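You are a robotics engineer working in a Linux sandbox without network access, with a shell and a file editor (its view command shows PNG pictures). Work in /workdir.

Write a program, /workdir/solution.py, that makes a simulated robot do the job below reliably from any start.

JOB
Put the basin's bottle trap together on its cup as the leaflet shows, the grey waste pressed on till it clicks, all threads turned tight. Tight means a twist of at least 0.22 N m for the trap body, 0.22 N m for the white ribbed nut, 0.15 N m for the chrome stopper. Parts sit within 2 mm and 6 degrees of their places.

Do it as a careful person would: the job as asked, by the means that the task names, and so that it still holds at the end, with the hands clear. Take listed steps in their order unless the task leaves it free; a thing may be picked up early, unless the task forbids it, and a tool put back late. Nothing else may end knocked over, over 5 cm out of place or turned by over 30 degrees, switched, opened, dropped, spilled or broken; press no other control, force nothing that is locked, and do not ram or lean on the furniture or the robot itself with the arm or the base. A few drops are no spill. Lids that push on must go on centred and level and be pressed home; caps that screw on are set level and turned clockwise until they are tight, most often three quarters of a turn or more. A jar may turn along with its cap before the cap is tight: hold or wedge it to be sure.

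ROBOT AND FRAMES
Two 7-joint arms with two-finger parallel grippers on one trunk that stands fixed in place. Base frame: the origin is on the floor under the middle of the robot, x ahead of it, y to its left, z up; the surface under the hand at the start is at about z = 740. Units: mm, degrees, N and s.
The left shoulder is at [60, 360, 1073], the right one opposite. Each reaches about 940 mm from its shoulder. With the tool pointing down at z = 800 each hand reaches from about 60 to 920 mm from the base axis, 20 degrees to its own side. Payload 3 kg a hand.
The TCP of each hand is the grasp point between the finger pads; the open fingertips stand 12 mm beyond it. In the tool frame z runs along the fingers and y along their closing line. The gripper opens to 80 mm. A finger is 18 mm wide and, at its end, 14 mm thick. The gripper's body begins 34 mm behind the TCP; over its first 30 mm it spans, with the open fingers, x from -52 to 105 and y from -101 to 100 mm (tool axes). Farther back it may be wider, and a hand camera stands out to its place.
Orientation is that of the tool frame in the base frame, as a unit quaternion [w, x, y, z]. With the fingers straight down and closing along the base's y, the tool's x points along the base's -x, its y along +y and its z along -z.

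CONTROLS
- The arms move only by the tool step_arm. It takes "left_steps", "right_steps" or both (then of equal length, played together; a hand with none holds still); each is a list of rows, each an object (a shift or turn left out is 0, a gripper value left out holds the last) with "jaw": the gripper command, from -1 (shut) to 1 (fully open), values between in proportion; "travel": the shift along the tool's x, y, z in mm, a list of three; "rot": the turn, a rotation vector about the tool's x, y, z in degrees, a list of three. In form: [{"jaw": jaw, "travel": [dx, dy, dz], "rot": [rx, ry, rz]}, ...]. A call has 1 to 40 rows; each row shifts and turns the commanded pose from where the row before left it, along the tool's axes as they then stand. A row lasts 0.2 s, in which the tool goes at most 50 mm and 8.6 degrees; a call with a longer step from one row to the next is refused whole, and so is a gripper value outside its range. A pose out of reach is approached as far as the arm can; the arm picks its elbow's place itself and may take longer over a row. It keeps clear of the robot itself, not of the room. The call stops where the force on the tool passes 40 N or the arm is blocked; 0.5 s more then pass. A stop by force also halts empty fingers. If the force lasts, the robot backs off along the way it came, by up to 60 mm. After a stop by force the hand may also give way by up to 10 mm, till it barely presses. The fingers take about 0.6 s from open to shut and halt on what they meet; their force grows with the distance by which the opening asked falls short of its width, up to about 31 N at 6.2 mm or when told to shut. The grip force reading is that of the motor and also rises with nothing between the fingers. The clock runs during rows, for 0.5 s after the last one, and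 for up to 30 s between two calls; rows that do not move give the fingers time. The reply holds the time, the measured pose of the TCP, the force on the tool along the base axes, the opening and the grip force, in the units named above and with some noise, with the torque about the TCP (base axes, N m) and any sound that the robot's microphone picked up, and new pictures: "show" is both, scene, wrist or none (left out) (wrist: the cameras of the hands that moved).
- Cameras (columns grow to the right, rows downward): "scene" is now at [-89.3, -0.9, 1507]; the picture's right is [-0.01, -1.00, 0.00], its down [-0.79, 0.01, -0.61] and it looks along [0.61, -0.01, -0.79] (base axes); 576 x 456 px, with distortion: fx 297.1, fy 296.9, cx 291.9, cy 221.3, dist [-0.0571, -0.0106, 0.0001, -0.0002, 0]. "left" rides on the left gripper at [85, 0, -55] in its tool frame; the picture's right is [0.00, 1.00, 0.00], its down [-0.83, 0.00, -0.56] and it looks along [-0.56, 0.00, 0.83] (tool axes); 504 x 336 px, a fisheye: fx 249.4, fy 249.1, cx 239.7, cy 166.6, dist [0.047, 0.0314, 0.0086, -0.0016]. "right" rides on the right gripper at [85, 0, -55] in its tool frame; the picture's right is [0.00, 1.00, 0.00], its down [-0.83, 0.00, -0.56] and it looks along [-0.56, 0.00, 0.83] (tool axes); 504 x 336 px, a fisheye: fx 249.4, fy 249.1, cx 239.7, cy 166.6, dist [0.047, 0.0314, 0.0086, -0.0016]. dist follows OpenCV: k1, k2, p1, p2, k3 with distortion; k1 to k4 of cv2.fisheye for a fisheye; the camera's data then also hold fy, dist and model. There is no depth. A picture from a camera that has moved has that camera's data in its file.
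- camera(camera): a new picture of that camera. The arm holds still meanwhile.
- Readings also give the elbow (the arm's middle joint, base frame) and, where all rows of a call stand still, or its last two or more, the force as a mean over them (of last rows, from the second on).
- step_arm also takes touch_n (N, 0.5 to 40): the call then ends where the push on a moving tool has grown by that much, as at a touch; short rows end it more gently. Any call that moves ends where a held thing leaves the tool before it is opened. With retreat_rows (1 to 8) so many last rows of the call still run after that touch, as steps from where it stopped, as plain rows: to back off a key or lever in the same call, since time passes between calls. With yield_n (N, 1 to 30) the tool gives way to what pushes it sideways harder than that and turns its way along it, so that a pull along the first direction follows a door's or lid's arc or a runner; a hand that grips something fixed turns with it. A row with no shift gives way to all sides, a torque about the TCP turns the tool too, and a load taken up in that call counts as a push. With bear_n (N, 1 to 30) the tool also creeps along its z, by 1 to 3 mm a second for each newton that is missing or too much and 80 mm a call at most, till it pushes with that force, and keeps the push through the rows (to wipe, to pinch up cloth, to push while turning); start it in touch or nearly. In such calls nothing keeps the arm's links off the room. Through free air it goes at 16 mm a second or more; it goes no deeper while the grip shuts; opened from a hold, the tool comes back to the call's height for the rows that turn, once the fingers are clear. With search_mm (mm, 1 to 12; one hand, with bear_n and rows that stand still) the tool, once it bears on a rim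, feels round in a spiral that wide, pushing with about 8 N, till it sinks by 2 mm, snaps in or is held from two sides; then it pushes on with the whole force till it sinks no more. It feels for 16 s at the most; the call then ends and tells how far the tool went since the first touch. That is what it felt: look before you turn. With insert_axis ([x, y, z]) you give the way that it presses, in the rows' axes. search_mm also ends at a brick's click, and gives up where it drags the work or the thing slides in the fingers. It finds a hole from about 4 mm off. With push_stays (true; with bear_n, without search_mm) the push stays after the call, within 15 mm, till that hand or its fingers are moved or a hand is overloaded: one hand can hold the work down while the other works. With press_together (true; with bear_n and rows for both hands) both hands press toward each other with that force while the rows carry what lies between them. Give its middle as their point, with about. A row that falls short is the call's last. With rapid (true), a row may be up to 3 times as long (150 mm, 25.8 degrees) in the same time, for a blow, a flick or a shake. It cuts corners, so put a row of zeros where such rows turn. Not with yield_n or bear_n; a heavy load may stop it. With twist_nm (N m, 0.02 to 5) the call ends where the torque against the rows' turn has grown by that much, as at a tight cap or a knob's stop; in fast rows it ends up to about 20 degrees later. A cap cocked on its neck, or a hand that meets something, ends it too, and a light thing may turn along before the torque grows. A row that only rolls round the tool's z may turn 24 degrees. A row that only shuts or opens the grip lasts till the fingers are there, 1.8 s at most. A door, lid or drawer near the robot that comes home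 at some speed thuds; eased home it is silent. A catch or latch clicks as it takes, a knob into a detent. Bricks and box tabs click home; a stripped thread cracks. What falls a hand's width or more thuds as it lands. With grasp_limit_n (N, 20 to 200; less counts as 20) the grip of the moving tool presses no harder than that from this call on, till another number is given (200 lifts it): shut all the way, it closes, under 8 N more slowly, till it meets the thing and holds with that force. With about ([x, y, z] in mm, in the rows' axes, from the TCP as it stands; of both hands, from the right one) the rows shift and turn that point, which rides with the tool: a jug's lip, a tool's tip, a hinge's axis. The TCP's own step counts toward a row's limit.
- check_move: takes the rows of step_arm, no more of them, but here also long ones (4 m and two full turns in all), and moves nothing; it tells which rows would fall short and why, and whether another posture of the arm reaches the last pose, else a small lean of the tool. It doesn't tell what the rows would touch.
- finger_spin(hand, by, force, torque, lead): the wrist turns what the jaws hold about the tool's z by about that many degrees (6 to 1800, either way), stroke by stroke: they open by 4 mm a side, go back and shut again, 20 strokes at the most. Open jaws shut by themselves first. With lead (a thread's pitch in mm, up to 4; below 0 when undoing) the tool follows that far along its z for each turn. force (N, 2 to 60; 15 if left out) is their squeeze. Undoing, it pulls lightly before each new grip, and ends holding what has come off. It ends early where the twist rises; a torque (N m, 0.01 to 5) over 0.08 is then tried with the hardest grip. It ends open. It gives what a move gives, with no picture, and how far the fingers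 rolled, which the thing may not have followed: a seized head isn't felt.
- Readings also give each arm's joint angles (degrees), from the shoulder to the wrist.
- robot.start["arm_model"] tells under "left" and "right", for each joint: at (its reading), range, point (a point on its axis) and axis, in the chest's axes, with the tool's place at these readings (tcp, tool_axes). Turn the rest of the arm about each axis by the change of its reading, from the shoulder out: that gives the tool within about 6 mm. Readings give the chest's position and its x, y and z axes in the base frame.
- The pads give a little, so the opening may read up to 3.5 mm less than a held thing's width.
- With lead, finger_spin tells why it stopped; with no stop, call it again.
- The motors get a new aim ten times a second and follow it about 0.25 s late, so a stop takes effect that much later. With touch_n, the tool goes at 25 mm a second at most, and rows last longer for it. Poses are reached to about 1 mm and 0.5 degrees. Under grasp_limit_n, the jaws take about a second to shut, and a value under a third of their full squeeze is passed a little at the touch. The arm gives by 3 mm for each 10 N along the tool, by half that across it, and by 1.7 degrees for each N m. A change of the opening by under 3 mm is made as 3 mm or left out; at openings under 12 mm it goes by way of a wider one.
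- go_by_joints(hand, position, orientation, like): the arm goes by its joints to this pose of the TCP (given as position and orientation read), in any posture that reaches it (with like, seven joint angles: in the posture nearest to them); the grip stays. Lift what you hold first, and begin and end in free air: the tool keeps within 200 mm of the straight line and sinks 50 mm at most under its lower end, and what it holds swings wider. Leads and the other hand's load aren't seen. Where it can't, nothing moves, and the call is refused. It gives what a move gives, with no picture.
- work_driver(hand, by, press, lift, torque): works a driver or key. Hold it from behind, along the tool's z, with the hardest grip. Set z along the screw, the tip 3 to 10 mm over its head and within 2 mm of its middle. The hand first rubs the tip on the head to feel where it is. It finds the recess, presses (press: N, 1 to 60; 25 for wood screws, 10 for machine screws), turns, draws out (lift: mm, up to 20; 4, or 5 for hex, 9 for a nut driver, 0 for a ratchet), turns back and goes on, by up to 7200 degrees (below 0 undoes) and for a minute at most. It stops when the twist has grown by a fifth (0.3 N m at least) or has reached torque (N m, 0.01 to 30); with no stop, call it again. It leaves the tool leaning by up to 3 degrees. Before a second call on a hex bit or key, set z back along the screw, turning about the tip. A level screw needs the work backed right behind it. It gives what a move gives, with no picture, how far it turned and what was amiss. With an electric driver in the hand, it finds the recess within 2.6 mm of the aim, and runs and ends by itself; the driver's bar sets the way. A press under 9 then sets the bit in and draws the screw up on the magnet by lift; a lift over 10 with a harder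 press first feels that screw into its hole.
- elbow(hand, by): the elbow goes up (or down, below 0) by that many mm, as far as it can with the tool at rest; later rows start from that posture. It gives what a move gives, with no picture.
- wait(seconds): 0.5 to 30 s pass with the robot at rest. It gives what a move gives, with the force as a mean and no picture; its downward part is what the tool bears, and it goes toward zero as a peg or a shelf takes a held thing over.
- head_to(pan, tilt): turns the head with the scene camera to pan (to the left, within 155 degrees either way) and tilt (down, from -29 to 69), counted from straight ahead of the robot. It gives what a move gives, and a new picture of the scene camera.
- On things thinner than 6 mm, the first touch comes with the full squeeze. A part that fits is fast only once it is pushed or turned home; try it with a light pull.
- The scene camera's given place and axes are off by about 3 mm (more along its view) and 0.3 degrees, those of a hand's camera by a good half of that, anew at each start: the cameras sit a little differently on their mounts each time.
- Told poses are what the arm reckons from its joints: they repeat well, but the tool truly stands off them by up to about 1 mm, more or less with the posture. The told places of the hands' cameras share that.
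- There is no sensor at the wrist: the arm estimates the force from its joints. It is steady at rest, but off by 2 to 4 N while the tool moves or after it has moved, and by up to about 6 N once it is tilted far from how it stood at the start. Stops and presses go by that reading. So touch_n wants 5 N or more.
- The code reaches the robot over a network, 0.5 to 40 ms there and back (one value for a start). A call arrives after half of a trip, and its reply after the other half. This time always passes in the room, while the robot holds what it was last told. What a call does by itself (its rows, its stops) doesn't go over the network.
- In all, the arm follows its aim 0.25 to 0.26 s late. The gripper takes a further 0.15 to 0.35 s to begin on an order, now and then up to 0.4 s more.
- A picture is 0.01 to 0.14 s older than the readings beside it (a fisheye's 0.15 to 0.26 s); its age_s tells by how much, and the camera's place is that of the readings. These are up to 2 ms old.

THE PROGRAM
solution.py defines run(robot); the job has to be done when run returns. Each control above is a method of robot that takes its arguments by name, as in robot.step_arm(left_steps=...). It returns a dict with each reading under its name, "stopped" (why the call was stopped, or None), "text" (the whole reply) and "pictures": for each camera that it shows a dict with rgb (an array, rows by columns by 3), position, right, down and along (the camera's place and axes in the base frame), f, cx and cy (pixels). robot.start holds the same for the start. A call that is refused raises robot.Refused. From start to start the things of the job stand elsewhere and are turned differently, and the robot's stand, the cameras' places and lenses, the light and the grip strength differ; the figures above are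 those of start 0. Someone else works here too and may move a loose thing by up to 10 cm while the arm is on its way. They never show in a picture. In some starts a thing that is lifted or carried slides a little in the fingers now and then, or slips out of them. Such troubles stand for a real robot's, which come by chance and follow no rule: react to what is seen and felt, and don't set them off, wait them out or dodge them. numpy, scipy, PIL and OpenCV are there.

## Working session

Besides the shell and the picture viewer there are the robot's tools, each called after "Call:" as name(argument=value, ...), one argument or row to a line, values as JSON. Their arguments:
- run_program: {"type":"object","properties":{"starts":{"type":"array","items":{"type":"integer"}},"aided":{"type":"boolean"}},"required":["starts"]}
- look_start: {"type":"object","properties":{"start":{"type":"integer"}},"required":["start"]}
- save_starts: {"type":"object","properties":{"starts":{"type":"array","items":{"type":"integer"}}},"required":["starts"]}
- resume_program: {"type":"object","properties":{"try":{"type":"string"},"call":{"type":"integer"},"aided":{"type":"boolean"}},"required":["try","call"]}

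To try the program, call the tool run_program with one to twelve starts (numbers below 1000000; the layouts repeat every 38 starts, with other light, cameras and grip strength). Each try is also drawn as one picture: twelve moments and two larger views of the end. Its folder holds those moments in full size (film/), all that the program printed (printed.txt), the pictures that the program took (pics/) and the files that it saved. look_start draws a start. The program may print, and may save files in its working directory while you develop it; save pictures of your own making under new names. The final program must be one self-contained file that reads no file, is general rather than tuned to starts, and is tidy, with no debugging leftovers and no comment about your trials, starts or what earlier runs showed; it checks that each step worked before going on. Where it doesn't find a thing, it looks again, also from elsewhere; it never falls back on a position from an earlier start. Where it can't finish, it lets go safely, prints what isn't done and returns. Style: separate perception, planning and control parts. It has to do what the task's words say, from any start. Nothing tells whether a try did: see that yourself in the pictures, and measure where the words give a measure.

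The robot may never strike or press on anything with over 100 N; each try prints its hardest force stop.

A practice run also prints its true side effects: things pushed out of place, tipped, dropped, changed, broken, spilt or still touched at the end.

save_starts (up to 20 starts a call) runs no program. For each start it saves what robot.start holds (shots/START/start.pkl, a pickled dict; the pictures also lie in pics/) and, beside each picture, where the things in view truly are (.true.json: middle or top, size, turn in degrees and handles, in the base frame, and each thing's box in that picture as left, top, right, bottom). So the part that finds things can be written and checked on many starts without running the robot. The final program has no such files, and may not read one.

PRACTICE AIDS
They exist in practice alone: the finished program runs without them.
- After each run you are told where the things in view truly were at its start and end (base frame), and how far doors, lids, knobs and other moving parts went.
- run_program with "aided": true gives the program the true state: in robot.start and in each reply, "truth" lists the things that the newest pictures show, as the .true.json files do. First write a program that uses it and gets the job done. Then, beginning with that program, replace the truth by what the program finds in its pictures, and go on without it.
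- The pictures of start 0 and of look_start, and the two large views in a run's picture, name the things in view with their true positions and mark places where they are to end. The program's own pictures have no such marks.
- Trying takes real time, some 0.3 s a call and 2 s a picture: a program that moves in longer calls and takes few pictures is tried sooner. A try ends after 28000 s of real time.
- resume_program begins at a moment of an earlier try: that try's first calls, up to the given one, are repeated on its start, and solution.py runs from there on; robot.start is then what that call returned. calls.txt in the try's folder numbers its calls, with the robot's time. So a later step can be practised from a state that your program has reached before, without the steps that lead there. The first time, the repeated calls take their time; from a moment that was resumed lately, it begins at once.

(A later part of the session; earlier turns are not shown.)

```bash
cd /workdir && cat src/b_tracking.py src/d_control.py
```

```text
def find_load(view, name, load):
    """The part between the fingers, with its pose in the tool frame; `load` is how it was last known.

    One view tells turns and depth only roughly, so small changes in them are not believed.
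    """
    def fitted(slack):
        return inverse(view.tool) @ fit(load.shape, view.tool @ load.pose, [view], slack, axes=view.tool[:3, :3])

    by_wall, spin = bool(PARTS[name].aside), 4 * (name == 'body')
    loose = fitted((4, 0.3, 4, 2 if by_wall else 0.5, 6, spin))
    if axis_angle(loose, load.pose) > 3 or abs(loose - load.pose)[2, 3] > 1.6:
        return Thing(load.shape, loose)
    return Thing(load.shape, fitted((2, 0.3 * by_wall, 0, 0, 0, spin)))


def find_top(views, trap, blockers=(), slack=4):
    """(fitness, pose) of the standing trap, from how its round top shows in the views."""
    crown = trap.shape.crown()
    pose = fit(crown, trap.pose, views, (slack, slack, 0, 0, 0, 0), blockers)
    return fitness(crown, pose, views, blockers), pose


def find_trap(views, shapes, guess, radius):
    """(fitness, pose) of the standing trap in any of these shapes, within the radius and turned any way."""
    offsets = [offset for offset in plan_grid(np.eye(4), (radius, radius), 14).reshape(-1, 3) if norm(offset) < radius + 7]
    found = []
    for trunk in (shape.crown(shape.height) for shape in shapes):
        poses = [leap(trunk, moved(guess, offset), views, np.array([6, 6, 0, 0, 0, 0])) for offset in offsets]
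        pose = fit(trunk, max(poses, key=lambda pose: fitness(trunk, pose, views)), views, (3, 3, 0, 0, 0, 0))
        found.append((fitness(trunk, pose, views), pose))
    score, pose = max(found, key=lambda entry: entry[0])
    return score, max((pose @ turn(Z, heading) for heading in steps(120)), key=lambda pose: fitness(shapes[-1], pose, views))


@dataclass
class Window:
    """Among blockers, it hides everything but what lies behind the thing."""
    thing: Thing

    def hides(self, points, eye, skin):
        return ~self.thing.hides(points, eye, -skin)


def find_on_trap(views, trap, name):
    """(score, pose in the trap's frame) of a part that has been put on it, anywhere on its way home."""
    part, shape = PARTS[name], SHAPES[name]
    found = [(0.0, shift(z=part.seat))]
    for height in np.arange(part.seat, part.meets + 4, 4):
        pose = fit(shape, trap.pose @ shift(z=height), views, (1, 1, 2.5, 4, 4, 0), [trap])
        if (pose - trap.pose)[2, 3] > part.seat - 2.5:
            found.append((fitness(shape.crown(), pose, views, [trap]), inverse(trap.pose) @ pose))
    score, pose = max(found, key=lambda entry: entry[0])
    bare = fitness(trap.shape.crown(trap.shape.height), trap.pose, views, [Window(Thing(shape, trap.pose @ pose))])
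    return score * (score > bare), pose


def find_ring_on_trap(views, board, trap, name):
    """The same for a ring, which may also hang askew on the trap or lie across its top."""
    part, shape = PARTS[name], SHAPES[name]
    core = circle(shape.hull[:, 0].max() - 1.4, shape.height - 1.2, 24)
    colours = [colour_maps(view, board)[colour_of(name)] ** 0.35 for view in views]     # thin things look paler

    def showing(poses):
        """The share of the ring that shows in its colour, less the share that shows in another."""
        points = carry(poses, core)
        shown = [~trap.hides(points.reshape(-1, 3), view.eye).reshape(len(poses), -1) for view in views]
        right = [sample(colour, view.project(points)) for view, colour in zip(views, colours)]
        return np.mean(shown * (2 * np.array(right) - 1), (0, 2))

    levels = np.array([trap.pose @ shift(z=height) for height in np.arange(part.seat, trap.shape.height + 5, 3)])
    askew = np.array([turn(Z, heading) @ shift(aside) @ turn(Y, tilt)
                      for heading in steps(12) for tilt in (0, 10, 20, 30, 45) for aside in (-5, 0, 5, 12)])
    askew = (levels[-8:, None] @ askew).reshape(-1, 4, 4)
    poses = np.array([fit(shape, pose, views, (0.7, 0.7, 2, 0, 0, 0), [trap]) for pose in levels[showing(levels).argsort()[-2:]]]
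                     + [fit(shape, pose, views, (2, 2, 2, 5, 5, 0), [trap]) for pose in askew[showing(askew).argsort()[-5:]]])
    scores = np.sqrt(np.maximum(showing(poses) / 0.4, 0)) * [fitness(shape, pose, views, [trap]) for pose in poses]
    best = (scores * np.where(tilt_of(poses) < 0.5, 1.15, 1)).argmax()
    return scores[best], inverse(trap.pose) @ poses[best]


def find_between_fingers(view, name, height):
    """(score, pose) of an upright part that sits about that high on the trap, seen between the open fingers."""
    shape, below = SHAPES[name].crown(SHAPES[name].height), built(name, False)
    whole = below.topped(shape, height)
    top = whole.crown(whole.height - height + 60)
    trap = Thing(below, fit(top, shift(*view.tool[:2, 3], BOARD_Z), [view], (3, 3, 0, 0, 0, 0)))
    pose = fit(shape, trap.pose @ shift(z=height), [view], (1, 0.5, 1.5, 0, 0, 0), [trap])
    return (fitness(top, trap.pose, [view]) + fitness(shape, pose, [view], [trap])) / 2, pose


def find_ring_slant(view, load, trap):
    """How a ring that is held by its wall has been tipped by the trap: the lean of its axis, along the tool's axes."""
    pose = fit(load.shape, view.tool @ load.pose, [view], (0.5, 0.5, 2, 5, 5, 0), [trap], view.tool[:3, :3])
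    pose = inverse(view.tool) @ pose
    print('   slant', (pose - load.pose)[:3, 3].round(1), np.degrees(pose - load.pose)[:2, 2].round(1))
    return np.degrees(pose - load.pose)[:3, 2]


# ======================================================================
# Control
# ======================================================================

DESCENT = 9.0             # the longest row on the way down, so that a stop by force comes in time
CARRYING = 15.0           # the longest row with a part in the fingers


class Refusal(Trouble):
    """A move was not begun."""


def touched(reply):
    """Whether a call ended at the touch that it was told to feel for."""
    return 'as much as was asked' in (reply['stopped'] or '')


def rows_between(start, end, stride):
    """Rows of step_arm that lead straight from one pose to another."""
    change = inverse(start) @ end
    twist = Rotation.from_matrix(change[:3, :3]).as_rotvec()
    count = int(np.ceil(max(norm(change[:3, 3]) / stride, np.degrees(norm(twist)) / 7, 1)))
    return [{'travel': (change[:3, 3] @ cv2.Rodrigues(twist * row / count)[0] / count).tolist(),
             'rot': np.degrees(twist / count).tolist()} for row in range(count)]


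class Rig:
    """The robot and its newest readings."""

    def __init__(self, robot):
        self.robot = robot
        self.readings = dict(robot.start)
        self.sounds = ''
        self.world = World()
        chest = shift(*robot.start['chest position'])
        chest[:3, :3] = np.array(robot.start['chest axes']).T
        self.hands = [Hand(self, side, Kinematics(robot.start['arm_model'][side], chest))
                      for side in ('left', 'right')]

    def call(self, control, **arguments):
        try:
            reply = getattr(self.robot, control)(**arguments)
        except self.robot.Refused as refusal:
            raise Refusal(f'{control} was refused: {refusal}') from refusal
        self.readings.update(reply)
        self.sounds += str(reply.get('heard') or '')
        return reply

    def other(self, hand):
        return self.hands[hand is self.hands[0]]

    def choose(self, what, planner):
        """The hand for which the planner gives the cheaper Plan, and that Plan. The other arm makes way."""
        options = []
        for hand in self.hands:
            self.world.idle_arm = self.other(hand).parked_bulk
            if plan := planner(hand):
                detour = not can_reach(self.world, hand, plan)
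                options.append((plan.cost + 0.7 * hand.parked + 4 * hand.setbacks + 40 * detour, hand, plan))
        if not options:
            raise Refusal(f'neither hand can {what}')
        _, hand, plan = min(options, key=lambda option: option[0])
        self.other(hand).park()
        self.world.idle_arm = self.other(hand).bulk()
        return hand, plan

    def look_at(self, target, distance, **wishes):
        """A picture of the target from whichever hand gets the better view."""
        hand, plan = self.choose('get a view', lambda hand: plan_look(self.world, hand, target, distance, **wishes))
        hand.travel(plan.tool, plan.joints)
        return hand.look()

    def look_round(self, target, distance, elevations):
        """Two pictures of the target from different sides."""
        first = self.look_at(target, distance, elevations=elevations)
        return [first, self.look_at(target, distance, elevations=elevations, unlike=[first])]

    def look_ahead(self):
        """A picture of the table from the head."""
        return View(self.call('head_to', pan=0, tilt=46)['pictures']['scene'])


class Hand:
    """One arm with its gripper and its camera."""

    def __init__(self, rig, side, kinematics):
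        self.rig, self.side, self.kinematics = rig, side, kinematics
        self.mount = find_mount(rig.robot.start['pictures'][side])
        self.gripped = None       # the Part on which the fingers were last shut
        self.load = None          # the carried Thing, with its pose in the tool frame
        self.commanded = self.pose
        self.parked, self.parked_bulk = False, None
        self.setbacks = 0         # how often it has failed with the present part

    def reading(self, name):
        return np.array(self.rig.readings[f'{self.side}_{name}'], float)

    @property
    def pose(self):
        pose = shift(*self.reading('position'))
        pose[:3, :3] = Rotation.from_quat(np.roll(self.reading('orientation'), -1)).as_matrix()
        return pose

    @property
    def joints(self):
        return self.reading('joint angles')

    @property
    def reserve(self):
        return self.kinematics.reserve(self.joints)

    @property
    def gap(self):
        return float(self.reading('finger_gap'))

    def balls(self):
        """Balls in the tool frame that cover the hand and what it holds."""
        balls = hand_balls(self.gap)
        if self.load is None:
            return balls
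        hull = carry(self.load.pose, self.load.shape.hull)
        return np.vstack([balls, np.c_[hull, np.ones(len(hull))]])

    def bulk(self, roll=0):
        """Balls in the base frame that cover the hand and the forearm; a few big ones do for a parked hand."""
        middles, radii = self.kinematics.arm_balls(self.joints[None])
        balls = np.array([[0, 0, -70, 115.0], [0, 0, -180, 75]]) if self.parked else self.balls()
        middles = np.vstack([middles[0], carry(self.pose @ turn(Z, roll), balls[:, :3])])
        return np.c_[middles, np.r_[radii, balls[:, 3]]]

    def play(self, rows, **options):
        """Runs rows of step_arm, up to the first stop."""
        self.parked = False
        for first in range(0, len(rows), 40):
            reply = self.rig.call('step_arm', **{f'{self.side}_steps': rows[first:first + 40]}, **options)
            start = end = self.commanded
            for row in rows[first:first + 40]:
                end = end @ shift(*row.get('travel', ())) @ turn(row.get('rot', 0 * Z), 1)
            way = (end - start)[:3, 3]
            if touched(reply):
                end = moved(start, way * ((self.pose - start)[:3, 3] @ way) / (way @ way))
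            elif reply['stopped'] or norm((self.pose - end)[:3, 3]) > 10 + norm(self.reading('ft_force')):
                end = self.pose
            self.commanded = end
            if reply['stopped']:
                break
        return reply

    def rows_to(self, target, stride):
        return rows_between(self.commanded, target, stride)

    def rows_through(self, poses, stride):
        legs = itertools.pairwise([self.commanded, *poses])
        return [row for start, end in legs for row in rows_between(start, end, stride)]

    def go(self, rows, **options):
        """Runs rows that should meet nothing."""
        return self.unhindered(self.play(rows, **options))

    def unhindered(self, reply):
        if reply['stopped']:
            raise Trouble(f"the {self.side} hand was stopped: {reply['stopped']}")
        return reply

    def move(self, target, stride=25.0):
        """Goes straight to a pose through free air."""
        way, stride = (target - self.commanded)[:3, 3], min(stride, CARRYING) if self.load else stride
        self.go(self.rows_to(target, min(stride, DESCENT) if way[2] < -0.3 * norm(way) else stride))
        self.check_arrival(target)

    def check_arrival(self, target):
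        off = norm(self.pose[:3, 3] - target[:3, 3])
        if off > 12:
            raise Trouble(f'the {self.side} hand fell {off:.0f} mm short')

    def align(self, target, within=0.2):
        """Comes to a pose so that the foot of the load, or else the TCP, is exactly over its place.

        The joints stick a little, so the hand comes in the same way each time and aims off by what it missed.
        """
        foot = self.load.pose if self.load else np.eye(4)
        sideways = np.cross(Z, target[:3, 3] - self.kinematics.points[0])
        aim = target
        for attempt in range(8):
            self.move(moved(aim, 5 * sideways / norm(sideways) + 10 * Z), 12.0)
            self.go(self.rows_to(aim, 3.0) + [{}])
            miss = ((self.pose - target) @ foot)[:3, 3] * [1, 1, 0]
            if norm(miss) < within + 0.04 * attempt:
                break
            aim = moved(aim, -miss / min(attempt + 1, 2))
        print('   aligned', attempt, miss[:2].round(2), (aim - target)[:2, 3].round(1))

    def feel(self, target, force=8.0, stride=2.0):
        """Goes straight toward a pose until it meets something with that force; tells whether it did."""
        reply = self.play(self.rows_to(target, stride), touch_n=force)
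        if 'left the tool' in (reply['stopped'] or ''):
            self.unhindered(reply)
        return bool(reply['stopped'])

    def press(self, depth, force):
        """Goes down, by at most that depth and what the arm gives, until it pushes with that force."""
        depth += 0.7 * force
        stride = max(depth / 39.9, 1.0)
        return self.feel(moved(self.commanded, -depth * Z), force - 2 * stride, stride)

    def rise(self, height, stride=25.0):
        self.move(moved(self.commanded, height * Z), stride)

    def roll(self, degrees, stride=23.0):
        """Rows that turn the tool about its own axis; clockwise, when it points down."""
        count = int(np.ceil(abs(degrees) / stride))
        return [{'rot': [0, 0, degrees / count]}] * count if count else [{}]

    def travel(self, goal, joints):
        """Goes to a pose anywhere: in a swing if the hand is empty and has a direct way, and otherwise gently."""
        task = self.rig.world, self, goal, joints
        self.rig.world.idle_arm = self.rig.other(self).bulk()
        if not self.load and (route := plan_route(*task)):
            with contextlib.suppress(Refusal):
                return self.swing(goal, *route)
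        way = (self.load and plan_carry(*task)) or plan_detour(*task)
        if way is None:
            raise Refusal(f'there is no free way for the {self.side} hand')
        self.convey(goal, *way)

    def swing(self, goal, start, end, end_joints):
        """Goes to a pose by the joints, with a straight bit before and after."""
        if not np.allclose(start, self.pose):
            self.move(start)
        postures = np.linspace(self.joints, end_joints, 2 + int(abs(end_joints - self.joints)[:6].max() / 70))[1:]
        for pose, posture in zip([*self.kinematics.forward(postures)[0][:-1], end], postures):
            self.take_posture(pose, posture)
        if not np.allclose(end, goal):
            self.move(goal)

    def convey(self, goal, path, postures):
        """Follows a way in rows, a stretch at a time, keeping the arm near the planned postures."""
        for poses, stretch in zip(np.array_split(path, len(path) // 5), np.array_split(postures, len(path) // 5)):
            self.go(self.rows_through(poses, CARRYING))
            if abs(self.joints - stretch[-1]).max() > 20 or norm((self.pose - poses[-1])[:3, 3]) > 5:
                with contextlib.suppress(Refusal):
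                    self.take_posture(poses[-1], stretch[-1])
            self.check_arrival(poses[-1])
        self.move(goal)

    def take_posture(self, pose, joints):
        self.parked = False
        reply = self.rig.call('go_by_joints', hand=self.side, position=pose[:3, 3].tolist(), like=joints.tolist(),
                              orientation=np.roll(Rotation.from_matrix(pose[:3, :3]).as_quat(), 1).tolist())
        self.commanded = self.pose if reply['stopped'] else pose
        self.unhindered(reply)

    def park(self):
        """Goes up and to its own side, out of the other arm's way."""
        if not self.parked:
            self.travel(*plan_rest(self.rig.world, self))
            if self.load is None:
                self.set_gap(80)
            self.parked = True
            self.parked_bulk = self.bulk()

    def set_gap(self, gap, limit=200):
        if abs(gap - self.gap) > 0.7:
            self.play([{'jaw': gap / 40 - 1}], grasp_limit_n=limit)

    def grip(self, part):
        """Shuts the fingers on a part; on a soft one so slowly that it does not jump."""
        self.gripped = part
        if part.soft:
            self.play([{'jaw': (part.width + more) / 40 - 1} for more in range(16, -1, -4)] + [{}] * 3)
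        else:
            self.set_gap(0, limit=20 if part.aside else 200)
        if not self.holding:
            raise Trouble(f'the fingers shut to {self.gap:.0f} mm on the {part.title}')

    def let_go(self):
        self.set_gap(min(max(self.gripped.opening, self.gap + 11), 80))
        self.gripped = self.load = None

    @property
    def holding(self):
        """Whether the fingers feel something of the gripped part's width between them."""
        if self.gripped is None:
            return False
        if self.gripped.soft:
            return self.reading('grip_force') > 1 and self.gap > 22
        return self.reading('grip_force') > 10 and abs(self.gap - self.gripped.width) < 4 and self.gap > 1

    def look(self, rows=()):
        """A picture from this hand's camera, with the arm at rest after the rows."""
        picture = self.go([*rows, {}], show='wrist')['pictures'][self.side]
        return View(picture, self.pose, self.mount, self.gap)
```

```bash
cd /workdir && cat src/c_planning.py src/c_plans.py
```

```text
# ======================================================================
# Planning
# ======================================================================

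NEAREST = 220             # how far ahead of the trunk's axis a travelling hand stays


@dataclass
class Plan:
    cost: float
    tool: np.ndarray          # the pose that the tool is to take
    joints: np.ndarray        # the posture in which the arm arrives there, or at a stand-off before it


class Kinematics:
    """Forward and inverse kinematics of one arm, for many postures at once."""

    def __init__(self, model, chest):
        self.zero = np.array(model['at'])
        self.low, self.high = np.array(model['range']).T
        self.low[3] = max(self.low[3], 35)    # keeps the elbow short of full stretch
        self.points = carry(chest, np.array(model['point']))
        axes = np.array(model['axis']) @ chest[:3, :3].T
        self.axes = axes / norm(axes)[:, None]
        self.cross = np.array([np.cross(np.eye(3), axis) for axis in self.axes])
        tool = shift(*model['tcp'])
        tool[:3, :3] = Rotation.from_matrix(np.array(model['tool_axes']).T).as_matrix()
        self.tool = chest @ tool

    def forward(self, joints):
        """Tool poses, and a point on and the direction of each joint's axis."""
        angles = np.radians(joints - self.zero)[:, :, None, None]
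        turns = np.eye(3) + np.sin(angles) * self.cross + (1 - np.cos(angles)) * (self.cross @ self.cross)
        link = np.tile(np.eye(4), (len(joints), 1, 1))
        points, axes = np.empty((2, len(joints), 7, 3))
        for j in range(7):
            points[:, j] = link[:, :3, :3] @ self.points[j] + link[:, :3, 3]
            axes[:, j] = link[:, :3, :3] @ self.axes[j]
            link[:, :3, :3] = link[:, :3, :3] @ turns[:, j]
            link[:, :3, 3] = points[:, j] - link[:, :3, :3] @ self.points[j]
        return link @ self.tool, points, axes

    def solve(self, targets, joints, rounds=40):
        """Postures near `joints` for the target poses, and which of them get there."""
        joints = np.array(np.broadcast_to(joints, (len(targets), 7)), float)
        middle, half = (self.low + self.high) / 2, (self.high - self.low) / 2
        for left in range(rounds, -1, -1):
            tools, points, axes = self.forward(joints)
            twist = Rotation.from_matrix(targets[:, :3, :3] @ tools[:, :3, :3].transpose(0, 2, 1))
            error = np.c_[(targets[:, :3, 3] - tools[:, :3, 3]) / 300, twist.as_rotvec()][..., None]
            if not left:
                break
            columns = np.concatenate([np.cross(axes, tools[:, None, :3, 3] - points) / 300, axes], 2)
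            jacobian = columns.transpose(0, 2, 1)
            ease = -np.radians(joints) * [0, 0, 0.25, 0, 0.05, 0, 0] - 0.5 * ((joints - middle) / half) ** 7
            ease = ease[..., None] * (left > 8)
            step = (ease + columns @ np.linalg.solve(jacobian @ columns + 2e-3 * np.eye(6),
                                                     error - jacobian @ ease))[..., 0]
            step *= np.minimum(1, 0.4 / (abs(step).max(1, keepdims=True) + 1e-9))
            joints = np.clip(joints + np.degrees(step), self.low + 5, self.high - 5)
        return joints, norm(error[..., 0]) < 2e-3

    def strain(self, joints):
        """How awkward postures are: near limits, stretched out or with the elbow swung aside."""
        room = np.minimum(joints - self.low, self.high - joints)
        return ((np.maximum(25 - room, 0) ** 2).sum(-1) / 200 + (joints[..., 2] / 60) ** 2
                + (np.maximum(65 - joints[..., 3], 0) / 15) ** 2
                + (np.maximum(20 - joints[..., 5], 0) / 10) ** 2)

    def reserve(self, joints):
        """How far the last joint lets the tool roll on in the sense that tightens a thread."""
        last = joints[..., 6]
        return self.high[6] - last if self.axes[6] @ self.tool[:3, 2] > 0 else last - self.low[6]

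    def postures(self, targets):
        """The easiest posture for each target pose and its strain (infinite out of reach)."""
        seeds = np.array([[0, 15, 0, 110, 0, 55, roll] for roll in (-160, -45, 70)], float)
        joints, reached = self.solve(np.repeat(targets, len(seeds), 0), np.tile(seeds, (len(targets), 1)))
        strain = np.where(reached, self.strain(joints), np.inf).reshape(len(targets), -1)
        best = np.arange(len(targets)) * len(seeds) + strain.argmin(1)
        return joints[best], strain.min(1)

    def arm_balls(self, joints):
        """Middles and radii of balls that cover the forearm and the wrist."""
        _, points, axes = self.forward(joints)
        elbow, wrist = points[:, 3], points[:, 5]
        middles = [wrist + share * (elbow - wrist) for share in (0, 0.25, 0.5, 0.75, 1)]
        middles += [wrist + 65 * side * axes[:, 5] for side in (-1, 1)]
        return np.stack(middles, 1), np.array([65, 70, 70, 70, 75, 55, 55], float)


def room_of(distance, poses, balls):
    """The least free space round the balls at each pose, by a distance function."""
    return (distance(carry(poses, balls[:, :3])) - balls[:, 3]).min(-1)


def arm_room(world, kinematics, joints):
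    middles, radii = kinematics.arm_balls(joints)
    return (world.distance(middles) - radii).min(-1)


def plan_look(world, hand, target, distance, elevations=(75, 60), headings=steps(12), unlike=()):
    """A Plan for a free view of the target, or None.

    `unlike` are views that the new one should lie well to the side of.
    """
    cameras = np.array([shift(*target) @ turn(Z, heading) @ turn(Y, 90 + elevation) @ turn(Z, 90)
                        @ shift(z=-distance) for elevation in elevations for heading in headings])
    tools = cameras @ turn(X, -6) @ inverse(hand.mount)
    sight = target + (cameras[:, None, :3, 3] - target) * np.linspace(75 / distance, 1, 8)[:, None]
    cost = np.maximum(35 - world.things_distance(sight).min(1), 0) / 5
    for view in unlike:
        cost += np.interp(norm(cameras[:, :3, 3] - view.eye) / distance, (0, 0.3, 0.75), (40, 5.5, 0))
    cost[room_of(world.distance, tools, hand.balls()) < 25] = np.inf
    joints, strain = hand.kinematics.postures(tools)
    cost += strain + norm(joints - hand.joints) / 150
    cost[arm_room(world, hand.kinematics, joints) < 25] = np.inf
    best = cost.argmin()
    return Plan(cost[best], tools[best], joints[best]) if np.isfinite(cost[best]) else None


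def plan_rest(world, hand):
    """Tool pose and posture for an idle hand: up, back, and as far aside as the wall allows."""
    spots = np.array([[380, aside if hand.side == 'left' else -aside, 1150.0] for aside in range(520, 200, -20)])
    goal = shift(*spots[np.argmax(world.wall_distance(spots) > 150)]) @ TOOL_DOWN
    return goal, hand.kinematics.postures(goal[None])[0][0]


def ways_out(world, hand, pose, joints):
    """(length, pose, posture) for the ends of the free, straight ways up or back from a pose."""
    kinematics, balls = hand.kinematics, hand.balls()
    ways, back = [(40, 0), (80, 0), (130, 0), (190, 0), (260, 0), (150, 100)], -X
    if tilt_of(pose) < 115:
        ways, back = ways + [(0, 70), (20, 140), (80, 140)], -pose[:3, 2]
    offsets = np.array(ways) @ [Z, back]
    postures = kinematics.solve(moved(pose, offsets), joints)[0]
    least = min(room_of(world.distance, pose, balls) - 6, 6)
    return [(0, pose, joints)] + [
        way for way in zip(norm(offsets), kinematics.forward(postures)[0], postures)
        if room_of(world.distance, kinematics.forward(np.linspace(joints, way[2], 8))[0], balls).min() > least]


def room_wanted(world, hand, goal, path):
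    """The free space that a hand should have at each pose of a way: less near ends that are tight themselves."""
    ends = np.array([hand.pose, goal])
    from_ends = norm(path[..., None, :3, 3] - ends[:, :3, 3])
    return np.minimum((room_of(world.distance, ends, hand.balls()) - 4 + from_ends / 6).min(-1), 25)


def ease_of(world, hand, goal, goal_joints, postures):
    """How much room an arm has along a part of its way to a goal, as a share of what it should have."""
    path = hand.kinematics.forward(postures)[0]
    if path[:, 0, 3].min() < min(NEAREST, hand.pose[0, 3] - 20, goal[0, 3] - 20):
        return 0.0
    wanted = np.maximum(room_wanted(world, hand, goal, path), 8)
    first, last, *between = arm_room(world, hand.kinematics, np.vstack([hand.joints, goal_joints, postures]))
    return min((room_of(world.distance, path, hand.balls()) / wanted).min(), 1 + (min(between) - min(first, last, 15)) / 15)


def plan_route(world, hand, goal, goal_joints):
    """How an empty hand gets to a pose: (pose to swing from, pose and posture to swing to), or None.

    The bits before and after the swing are straight lines. A swing is fast, so it must not come
    down to a height at which something might stand unseen.
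    """
    kinematics, balls = hand.kinematics, hand.balls()
    pairs = itertools.product(ways_out(world, hand, hand.pose, hand.joints), ways_out(world, hand, goal, goal_joints))
    tight = []
    for (_, start, start_joints), (_, end, end_joints) in sorted(pairs, key=lambda pair: pair[0][0] + pair[1][0]):
        swing = np.linspace(start_joints, end_joints, 40)
        path = kinematics.forward(swing)[0]
        lowest = room_of(altitude, path, balls)
        sunk = np.maximum.accumulate(lowest) - lowest
        if ((sunk < 25) | (room_of(world.headroom, path, balls) > 10)).all():
            ease = ease_of(world, hand, goal, goal_joints, swing)
            if ease >= 1:
                return start, end, end_joints
            if ease > 0.5:
                tight.append((ease, (start, end, end_joints)))
    return max(tight, key=lambda route: route[0])[1] if tight else None


def plan_carry(world, hand, goal, goal_joints):
    """How a hand with a load gets to a pose, no higher than it must: (poses, postures) along the way, or None."""
    kinematics, balls, middle = hand.kinematics, hand.balls(), hand.load.middle[None]
    seeds, lifts = np.linspace(hand.joints, goal_joints, 25), np.arange(0, 320, 20.0)
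    line = np.linspace(carry(hand.pose, middle)[0], carry(goal, middle)[0], 25)
    line[:, 2] = line[:, 2].min()
    level = kinematics.forward(seeds)[0]
    level = moved(level, line - carry(level, middle)[:, 0])
    aside = np.sin(np.linspace(0, np.pi, 25))[:, None] * turn(Z, heading_of(line[-1] - line[0]))[:3, 1]
    ways = []
    for bend in (0, 70, -70, 140, -140):
        poses = np.array([moved(level, bend * aside + lift * Z) for lift in lifts])
        free = room_of(world.distance, poses, balls) > room_wanted(world, hand, goal, poses)
        free = free[:-2] & free[1:-1] & free[2:]
        if free.any(0).all():
            rise = (lifts[free.argmax(0)] - 25 * np.maximum(abs(np.arange(25)[:, None] - np.arange(25)) - 1, 0)).max(1)
            astray = np.maximum(world.past_board(line + bend * aside) + 40, 0)
            ways.append((np.mean(rise + 3 * astray) + abs(bend) / 4, moved(poses[0], rise[:, None] * Z)))
    for _, path in sorted(ways, key=lambda way: way[0]):
        postures, reached = kinematics.solve(path, seeds)
        smooth = reached[1:].all() and abs(np.diff(postures, axis=0)).max() < 40
        if smooth and ease_of(world, hand, goal, goal_joints, postures) > 0.5:
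            return path, postures
    return None


def plan_detour(world, hand, goal, goal_joints):
    """A roundabout way to a pose, by two of many scattered postures: (poses, postures) along it, or None."""
    kinematics, chance = hand.kinematics, np.random.default_rng(0)
    seeds = hand.joints + chance.uniform(-0.3, 1.3, (160, 1)).clip(0, 1) * (goal_joints - hand.joints)
    stops, reached = kinematics.solve(moved(kinematics.forward(seeds)[0], chance.normal(60 * Z, 110, (160, 3))), seeds)

    def leg(start, end):
        return np.linspace(start, end, 6 + int(abs((end - start) / [1, 1, 1, 1, 2, 2, 4]).max() / 2))

    def free(start, end):
        return ease_of(world, hand, goal, goal_joints, leg(start, end)) > 0.7

    firsts = [stop for stop in stops[reached] if free(hand.joints, stop)]
    lasts = [stop for stop in stops[reached] if free(stop, goal_joints)]
    ways = sorted(([hand.joints, first, last, goal_joints] for first in firsts for last in lasts),
                  key=lambda way: norm(np.diff(way, axis=0)[:, :6]).sum())
    for way in ways[:300]:
        if free(*way[1:3]):
            postures = np.vstack([leg(*ends)[1:] for ends in itertools.pairwise(way)])
            return kinematics.forward(postures)[0], postures
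    return None


def can_reach(world, hand, plan, roundabout=False):
    """Whether the hand has a free way to where it waits for a Plan."""
    planner = plan_detour if roundabout else plan_carry if hand.load else plan_route
    return planner(world, hand, hand.kinematics.forward(plan.joints[None])[0][0], plan.joints) is not None


FINGER_COUNT = len(finger_balls(0))
MOST_LEAN = 52                # of the tool, when it picks a part up or sets it down
STAND_OFF = 55                # how far back along the tool a hand waits before it grips
HOLDER_STAND_OFF = 130
AIM_ASIDE = 45                # where the trap stands, along the tool's x, to be seen past the fingers
REGRIP_COST = 25


def lean_of(tools):
    return 180 - tilt_of(tools)


def awkwardness(tools):
    """The cost of gripping with the tool leaning, or with one finger lower than the other."""
    return (lean_of(tools) / 25) ** 2 + (tools[..., 2, 1] / 0.12) ** 2


def crowding(world, tools, balls, but=()):
    """The cost of having things close to the hand at each pose; infinite where it would hit one."""
    room = room_of(lambda points: world.things_distance(points, but), tools, balls)
    return np.where(room < 4, np.inf, (np.maximum(22 - room, 0) / 7) ** 2)


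def grazing(floor_distance, tools, balls, give=0):
    """The cost of having the hand close to the floor at each pose; infinite where it dips in by more than `give`."""
    fingers, palm = (room_of(floor_distance, tools, some) for some in np.split(balls, [FINGER_COUNT]))
    cost = (np.maximum(15 - palm, 0) / 4) ** 2 + np.maximum(-fingers, 0) ** 2 / 2
    return np.where((fingers + give > 0.3) & (palm + give > 5), cost, np.inf)


def unlikeness(tools, other):
    """How much tool poses differ from another: 1 for 30 mm, or for 20 degrees."""
    return norm(norm((tools - other) * [2, 2, 2, 1 / 30]))


def ranked_plans(world, hand, tools, costs, stand_offs, apart=1.0):
    """Plans for those of some tool poses that the arm can take: the cheaper ones first, and no two much alike."""
    kinematics, ranked, given = hand.kinematics, np.argsort(costs)[:np.isfinite(costs).sum()], []
    for first in range(0, min(len(ranked), 1000), 100):
        batch = ranked[first:first + 100]
        joints, strain = kinematics.postures(tools[batch])
        waiting, reached = kinematics.solve(stand_offs[batch], joints)
        room = np.minimum(arm_room(world, kinematics, joints), arm_room(world, kinematics, waiting))
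< truncated lines 283-309 >
...e upright or more freely.
    """
    part = PARTS[name]
    slanted = [shift(y=part.aside) @ turn(Y, slant) @ shift(z=part.grip - part.pivot) @ TOOL_DOWN
               for slant in np.arange(-180, 180, 7.5)]
    grips = np.array([handle @ turn(Z, heading) @ grip for handle in (shift(z=part.pivot), *part.spare_handles)
                      for heading in steps(36) for grip in slanted])
    grips = grips[np.min([room_of(SHAPES[name].distance, grips @ shift(z=-back), hand_balls(part.opening))
                          for back in (0, 15, 35)], 0) > 0.5]
    costs = restings(name, grips, part.opening)[1] + REGRIP_COST * (lean_of(grips) > 1)
    return grips[np.isfinite(costs)], costs[np.isfinite(costs)]


def with_handy_top(thing):
    """A thing that is alike at both ends, with the higher or nearer end taken for its top."""
    if thing.pose[:3, 2] @ (2 * Z - X) > 0:
        return thing
    return Thing(thing.shape, thing.pose @ shift(z=thing.shape.height) @ turn(Y, 180))


def grip_plans(world, hand, name, tools, costs, opening):
    """Plans for those of some grips on a part for which there is room where it lies, the best first."""
    balls = hand_balls(opening)
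    fair = (lean_of(tools) < MOST_LEAN) & (abs(tools[:, 2, 1]) < 0.45)
    tools, costs = tools[fair], (costs + awkwardness(tools))[fair] + grazing(world.floor_distance, tools[fair], balls)
    tools, costs = tools[np.isfinite(costs)], costs[np.isfinite(costs)]
    costs += sum(10 * (unlikeness(tools, misgrip) < 2) for misgrip in world.misgrips)
    for back in (0, 15, 35, STAND_OFF):
        costs += crowding(world, tools @ shift(z=-back), balls, but=[name]) / 4
        costs += crowding(world, moved(tools, back * Z), balls, but=[name]) / 4
    return ranked_plans(world, hand, tools, costs, tools @ shift(z=-STAND_OFF))


def pick_plans(world, hand, name):
    """Plans for gripping a part so that it can be fitted, or set down better."""
    grips, costs = grip_choices(name)
    if name == 'body':
        costs = costs + 2 * (1 + grips[:, 0, 0])      # its outlet is best kept out of the camera's view
    return grip_plans(world, hand, name, world.things[name].pose @ grips, costs, PARTS[name].opening)


def foot_plans(world, hand, name):
    """Plans for gripping a part by its foot, if it lies upside down."""
    pose, part = world.things[name].pose, by_foot(name)
    slants, headings = np.array(list(itertools.product(range(-36, 37, 12), steps(36)))).T
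    tools = np.array([pose @ turn(Z, heading) @ turn(Y, slant) @ shift(z=part.grip - abs(slant) / 8)
                      for slant, heading in zip(slants, headings)])
    return grip_plans(world, hand, name, tools, abs(slants) / 2, part.opening) if lean_of(pose) < MOST_LEAN else ()


def pinch_plans(world, hand, name):
    """Plans for pinching a hemmed-in part across its girth, if only with the fingers' corners."""
    thing, opening = world.things[name], by_girth(name).opening
    length, fingers = thing.shape.height, finger_balls(opening)
    widest = max(thing.shape.pieces[0].tubes, key=lambda tube: tube[1])
    heights = [np.mean(widest[2:])] + ([0.15 * length, 0.6 * length] if length > 51 else [])
    tools = thing.pose @ np.array([shift(z=height) @ turn(Z, heading) @ turn(Y, slant) @ shift(z=-6)
                                   for height in heights for heading in steps(36) for slant in steps(36)])
    tools = moved(tools, np.maximum(1.2 - room_of(world.floor_distance, tools, fingers), 0)[:, None] * Z)
    tools = tools[np.min([room_of(thing.distance, tools @ shift(z=-back), hand_balls(opening))
                          for back in (0, 15, 35)], 0) > 1]
    return grip_plans(world, hand, name, tools, 0, opening)


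def first_in_reach(world, hand, plans):
    """The first of the Plans to which the hand has a direct way, or else a roundabout one; or None."""
    plans, spare = itertools.tee(plans)
    direct = (plan for plan in itertools.islice(plans, 12) if can_reach(world, hand, plan))
    roundabout = (plan for plan in itertools.islice(spare, 3) if can_reach(world, hand, plan, roundabout=True))
    return next(itertools.chain(direct, roundabout), None)


def board_spots(world, margin, spacing):
    return plan_grid(world.board, BOARD_HALF - margin, spacing).reshape(-1, 3)


def edge_risk(world, spots):
    """The cost of working toward the table's front edge, over which a part could roll."""
    return (np.minimum((spots - world.board[:3, 3]) @ world.board[:3, 0], 0) / 45) ** 2


def plan_lift(world, hand):
    """The poses by which a gripped part is lifted; from near the table's edge it is first brought in, low over the board."""
    balls, middle = hand.balls(), carry(hand.pose, hand.load.middle[None])
    low = moved(hand.commanded, (6 + max(BOARD_Z - room_of(altitude, hand.pose, balls), 0)) * Z)
    ends = moved(low, np.vstack([0 * Z, *(circle(radius, 0, 16) for radius in (40, 70, 100, 130))]))
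    tops = moved(ends, (STAND_OFF - 6) * Z)
    paths = np.concatenate([np.linspace(low, ends, 14), np.linspace(ends, tops, 5)])
    room = room_of(world.things_distance, paths, balls).min(0)
    joints, reached = hand.kinematics.solve(ends, hand.joints)
    free = reached & (room >= min(room[0] - 1, 12)) & (room_of(world.floor_distance, paths, balls).min(0) > 3)
    costs = edge_risk(world, middle + (ends - low)[:, :3, 3]) + norm((ends - low)[:, :3, 3]) / 15
    costs += hand.kinematics.strain(joints)
    best = np.where(free & (arm_room(world, hand.kinematics, joints) > 10), costs, np.inf).argmin()
    return low, ends[best], tops[best]


def elbow_room(world, spots):
    """How far spots on the board are from everything that stands up from it."""
    distances = [world.things_distance(spots + height * Z) for height in (5, 30, 80)]
    return np.min(distances + [rails.distance(spots) for rails in world.rails], 0)


def overshadowing(traps, height, parts):
    """The cost of having a trap of that height close to the wrist when a part is picked up."""
    wrists = parts - 0.25 * height * X
    return (np.maximum(70 + 0.55 * height - norm((wrists - traps)[..., :2]), 0) / 25) ** 2


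def stretch_to(hand, points):
    """The strain of pointing the tool down at each of the points; infinite out of reach."""
    return hand.kinematics.postures(np.array([shift(*point) @ TOOL_DOWN for point in points]))[1]


def plan_work_spots(world, hands):
    """Spots on the board with their costs for building the trap: in easy reach of both hands, with room round them."""
    spots = board_spots(world, 50, 20)
    spots = spots[abs(spots[:, 1]) < 200]
    costs = (np.maximum(100 - elbow_room(world, spots), 0) / 15) ** 2 + (spots[:, 1] / 120) ** 2 + edge_risk(world, spots)
    height = 0
    for name, part in PARTS.items():
        if name in world.things:
            costs += overshadowing(spots, height, world.things[name].middle)
        height = max(height, part.seat + SHAPES[name].height)
    return spots, costs + sum(stretch_to(hand, spots + [AIM_ASIDE, 0, 270]) for hand in hands)


def plan_slide(world, hands):
    """The shift along the board that takes the trap to the best work spot with nothing in the way."""
    place, world = world.things['cup'].pose[:3, 3], world.but_with('cup', None)
    spots, costs = plan_work_spots(world, hands)
    room = elbow_room(world, np.linspace(place, spots, 12))
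    costs = np.where(room.min(0) > min(room[0, 0] - 3, 66), costs + norm(spots - place) / 200, np.inf)
    return (spots[costs.argmin()] - place) * np.isfinite(costs.min())


def plan_spare_spots(world, hand, pickers):
    """Spots on the board with their costs for setting the held part down, in reach of one of the pickers."""
    reach = hand.load.shape.reach
    spots = board_spots(world, 15 + reach * 0.8, 35)
    room = elbow_room(world, spots) - reach
    costs = (np.maximum(60 - room, 0) / 25) ** 2 + norm(spots - hand.pose[:3, 3]) / 200 + edge_risk(world, spots)
    costs += np.min([stretch_to(picker, spots + 100 * Z) for picker in pickers], 0)
    if 'cup' in world.things:
        costs += overshadowing(world.things['cup'].middle, world.things['cup'].shape.height, spots)
    return spots, np.where(room > 0, costs, np.inf)


def plan_set_down(world, hand, name, spots, spot_costs, pickers=()):
    """The Plan for resting the held part on one of the spots, or None.

    If there are `pickers`, one of those hands is to get a good grip on it there.
    """
    grip, balls = inverse(hand.load.pose), hand_balls(hand.gripped.opening)
    (resting,), (cost,) = restings(name, grip[None], hand.gripped.opening, give=10)
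    order = np.argsort(spot_costs)[:60]
    poses = np.array([shift(*spots[i]) @ turn(Z, heading) @ resting for i in order for heading in steps(18)])
    tools = poses @ grip
    costs = cost + np.repeat(spot_costs[order], 18) + crowding(world, tools, hand.balls())
    costs += norm((tools - hand.pose)[:, :3, 0]) + 3 * poses[:, 0, 2]     # a lying part's top should face the robot
    for away in (tools, tools @ shift(z=-STAND_OFF), moved(tools, STAND_OFF * Z)):
        costs += crowding(world, away, balls) / 2
    plans = ranked_plans(world, hand, tools, costs, moved(tools, STAND_OFF * Z), apart=2.2 if pickers else 1.0)
    if not pickers:
        return first_in_reach(world, hand, plans)

    def with_next_pick(plan):
        then = world.but_with(name, Thing(hand.load.shape, plan.tool @ hand.load.pose))
        picks = [next(pick_plans(then, picker, name), None) for picker in pickers]
        return plan.cost + 2 * min([pick.cost for pick in picks if pick], default=200)

    return first_in_reach(world, hand, sorted(itertools.islice(plans, 24 if tilt_of(resting) > 1 else 6), key=with_next_pick))


def plan_hand_over(world, giver, taker, name):
    """The Plans by which two hands meet in the air, so that the taker gets a straight grip on the part; or None."""
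    part, world = PARTS[name], world.but_with(name, None)
    across = -90 if giver.side == 'left' else 90
    ways = [turn(Z, across + veer) @ turn(Y, 90) @ turn(Z, roll) for veer in (-25, 0, 25) for roll in (135, 225)]
    tools = np.array([moved(way, spot + height * Z)
                      for spot in board_spots(world, 70, 70) for height in (150, 230, 340) for way in ways])
    costs = (tools[:, 2, 3] - BOARD_Z) / 50 + (tools[:, 1, 3] / 120) ** 2 + edge_risk(world, tools[:, :3, 3])
    grips = [giver.load.pose @ turn(Z, heading) @ shift(z=part.grip) @ TOOL_DOWN for heading in steps(36)]
    grips = np.array(sorted(grips, key=lambda grip: abs(grip[1, 1]))[:2])     # with the fingers across the giver's
    back = shift(z=-STAND_OFF)

    def roomy(poses):
        room = np.minimum(*(room_of(world.distance, some, hand_balls(80)) for some in (poses, poses @ back)))
        return np.where(room > 25, 0, np.inf)

    for give in itertools.islice(ranked_plans(world, giver, tools, costs + roomy(tools), tools, apart=0), 300):
        takes = give.tool @ grips
        for take in ranked_plans(world, taker, takes, roomy(takes), takes @ back):
            if take.cost < 5 and can_reach(world, giver, give) and can_reach(world, taker, take):
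                return give, take
    return None


WOUND_UP, MIDWAY, RUN_OUT = 299, 164, 29      # the last joint's reserve in the course of a stroke
STROKE = WOUND_UP - RUN_OUT
TIGHTENING_TURN = 45
# Heights over the cup's foot at which the trap can be held against the twist on each thread.
HOLDS = {'body': (18, 25), 'nut': (18, 25, 50, 65, 85), 'stopper': (18, 25, 50, 65, 85, 167)}


def plan_over(world, hand, height, grip, reserve=MIDWAY, headings=steps(24), aside=0):
    """The Plan for a grip on something that high on the trap, with about that reserve to roll on; or None.

    The hand is to arrive that far `aside`, back along the tool's x.
    """
    kinematics = hand.kinematics
    tools = np.array([world.things['cup'].pose @ shift(z=height) @ turn(Z, heading) @ grip for heading in headings])
    joints, costs = kinematics.postures(tools)
    waiting, reached = kinematics.solve(tools @ shift(-aside), joints)
    costs += np.where(reached, abs(kinematics.reserve(joints) - reserve) / 60, np.inf)
    costs += crowding(world, tools, hand.balls(), but=['cup'])
    best = costs.argmin()
    return Plan(costs[best], tools[best], waiting[best]) if np.isfinite(costs[best]) else None


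def side_grips(shape, name):
    """Grips from the side by which the trap can be held while that part is tightened, and their costs."""
    grips = np.array([turn(Z, heading) @ shift(z=height) @ turn(Y, 90 + pitch) @ turn(Z, roll) @ shift(z=-3)
                      for heading in steps(24) for height in HOLDS[name] for pitch in (0, 7, 14, 21)
                      for roll in (0, 180)])
    room = np.min([room_of(shape.distance, grips @ shift(z=-back), hand_balls(gap))
                   for back, gap in ((0, 68), (0, 80), (25, 80), (50, 80))], 0).reshape(24, -1)
    swing = range(-1, 5 if name == 'body' else 2)     # in steps of heading: the outlet turns with the body
    room = np.min([np.roll(room, -step, 0) for step in swing], 0).ravel()
    return grips[room > 3], np.maximum(6 - room[room > 3], 0)


def plan_hold(world, hand, holder, name):
    """How the holder keeps the trap still while the hand, now over it, tightens a part; or None.

    It gives the hand's roll from where it is, how far it must lift the trap for the holder to fit,
    and the holder's Plan.
    """
    trap, balls = world.things['cup'], hand_balls(80)
    world, shared = world.but_with('cup', trap), copy.copy(world)
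    grips, grip_costs = side_grips(trap.shape, name)
    rolls = hand.reserve - np.arange(WOUND_UP, RUN_OUT + TIGHTENING_TURN, -15)
    top = placed(hand.pose, carry(trap.pose, (PARTS[name].seat + PARTS[name].grip) * Z[None])[0])
    tops = np.array([top @ turn(Z, roll) for roll in rolls])
    swept = hand_balls(PARTS[name].opening)
    swept = np.vstack([np.c_[carry(turn(Z, degrees), swept[:, :3]), swept[:, 3]]
                       for degrees in np.linspace(0, TIGHTENING_TURN, 4)])
    for lift in (0, 45, 70, 100, 130):
        tools = moved(trap.pose, lift * Z) @ grips
        costs = grip_costs + sum(crowding(world, tools @ shift(z=-back), balls, but=['cup'])
                                 for back in np.linspace(0, HOLDER_STAND_OFF, 5)) / 3
        costs[room_of(world.floor_distance, tools, balls) < 10] = np.inf
        costs[tools[:, 1, 2] * (1 if holder.side == 'right' else -1) < 0.1] = np.inf
        plans = ranked_plans(world, holder, tools, costs, tools @ shift(z=-HOLDER_STAND_OFF), apart=0)
        for plan in (plan for plan in plans if plan.cost < 12):
            middles = carry(plan.tool, balls[:, :3]) - lift * Z
            room = room_of(lambda points: (norm(points[..., None, :] - middles) - balls[:, 3]).min(-1), tops, swept)
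            shared.idle_arm = hand.bulk(rolls[room.argmax()])
            if room.max() > 14 and can_reach(shared, holder, plan):
                return rolls[room.argmax()], lift, plan
    return None
```

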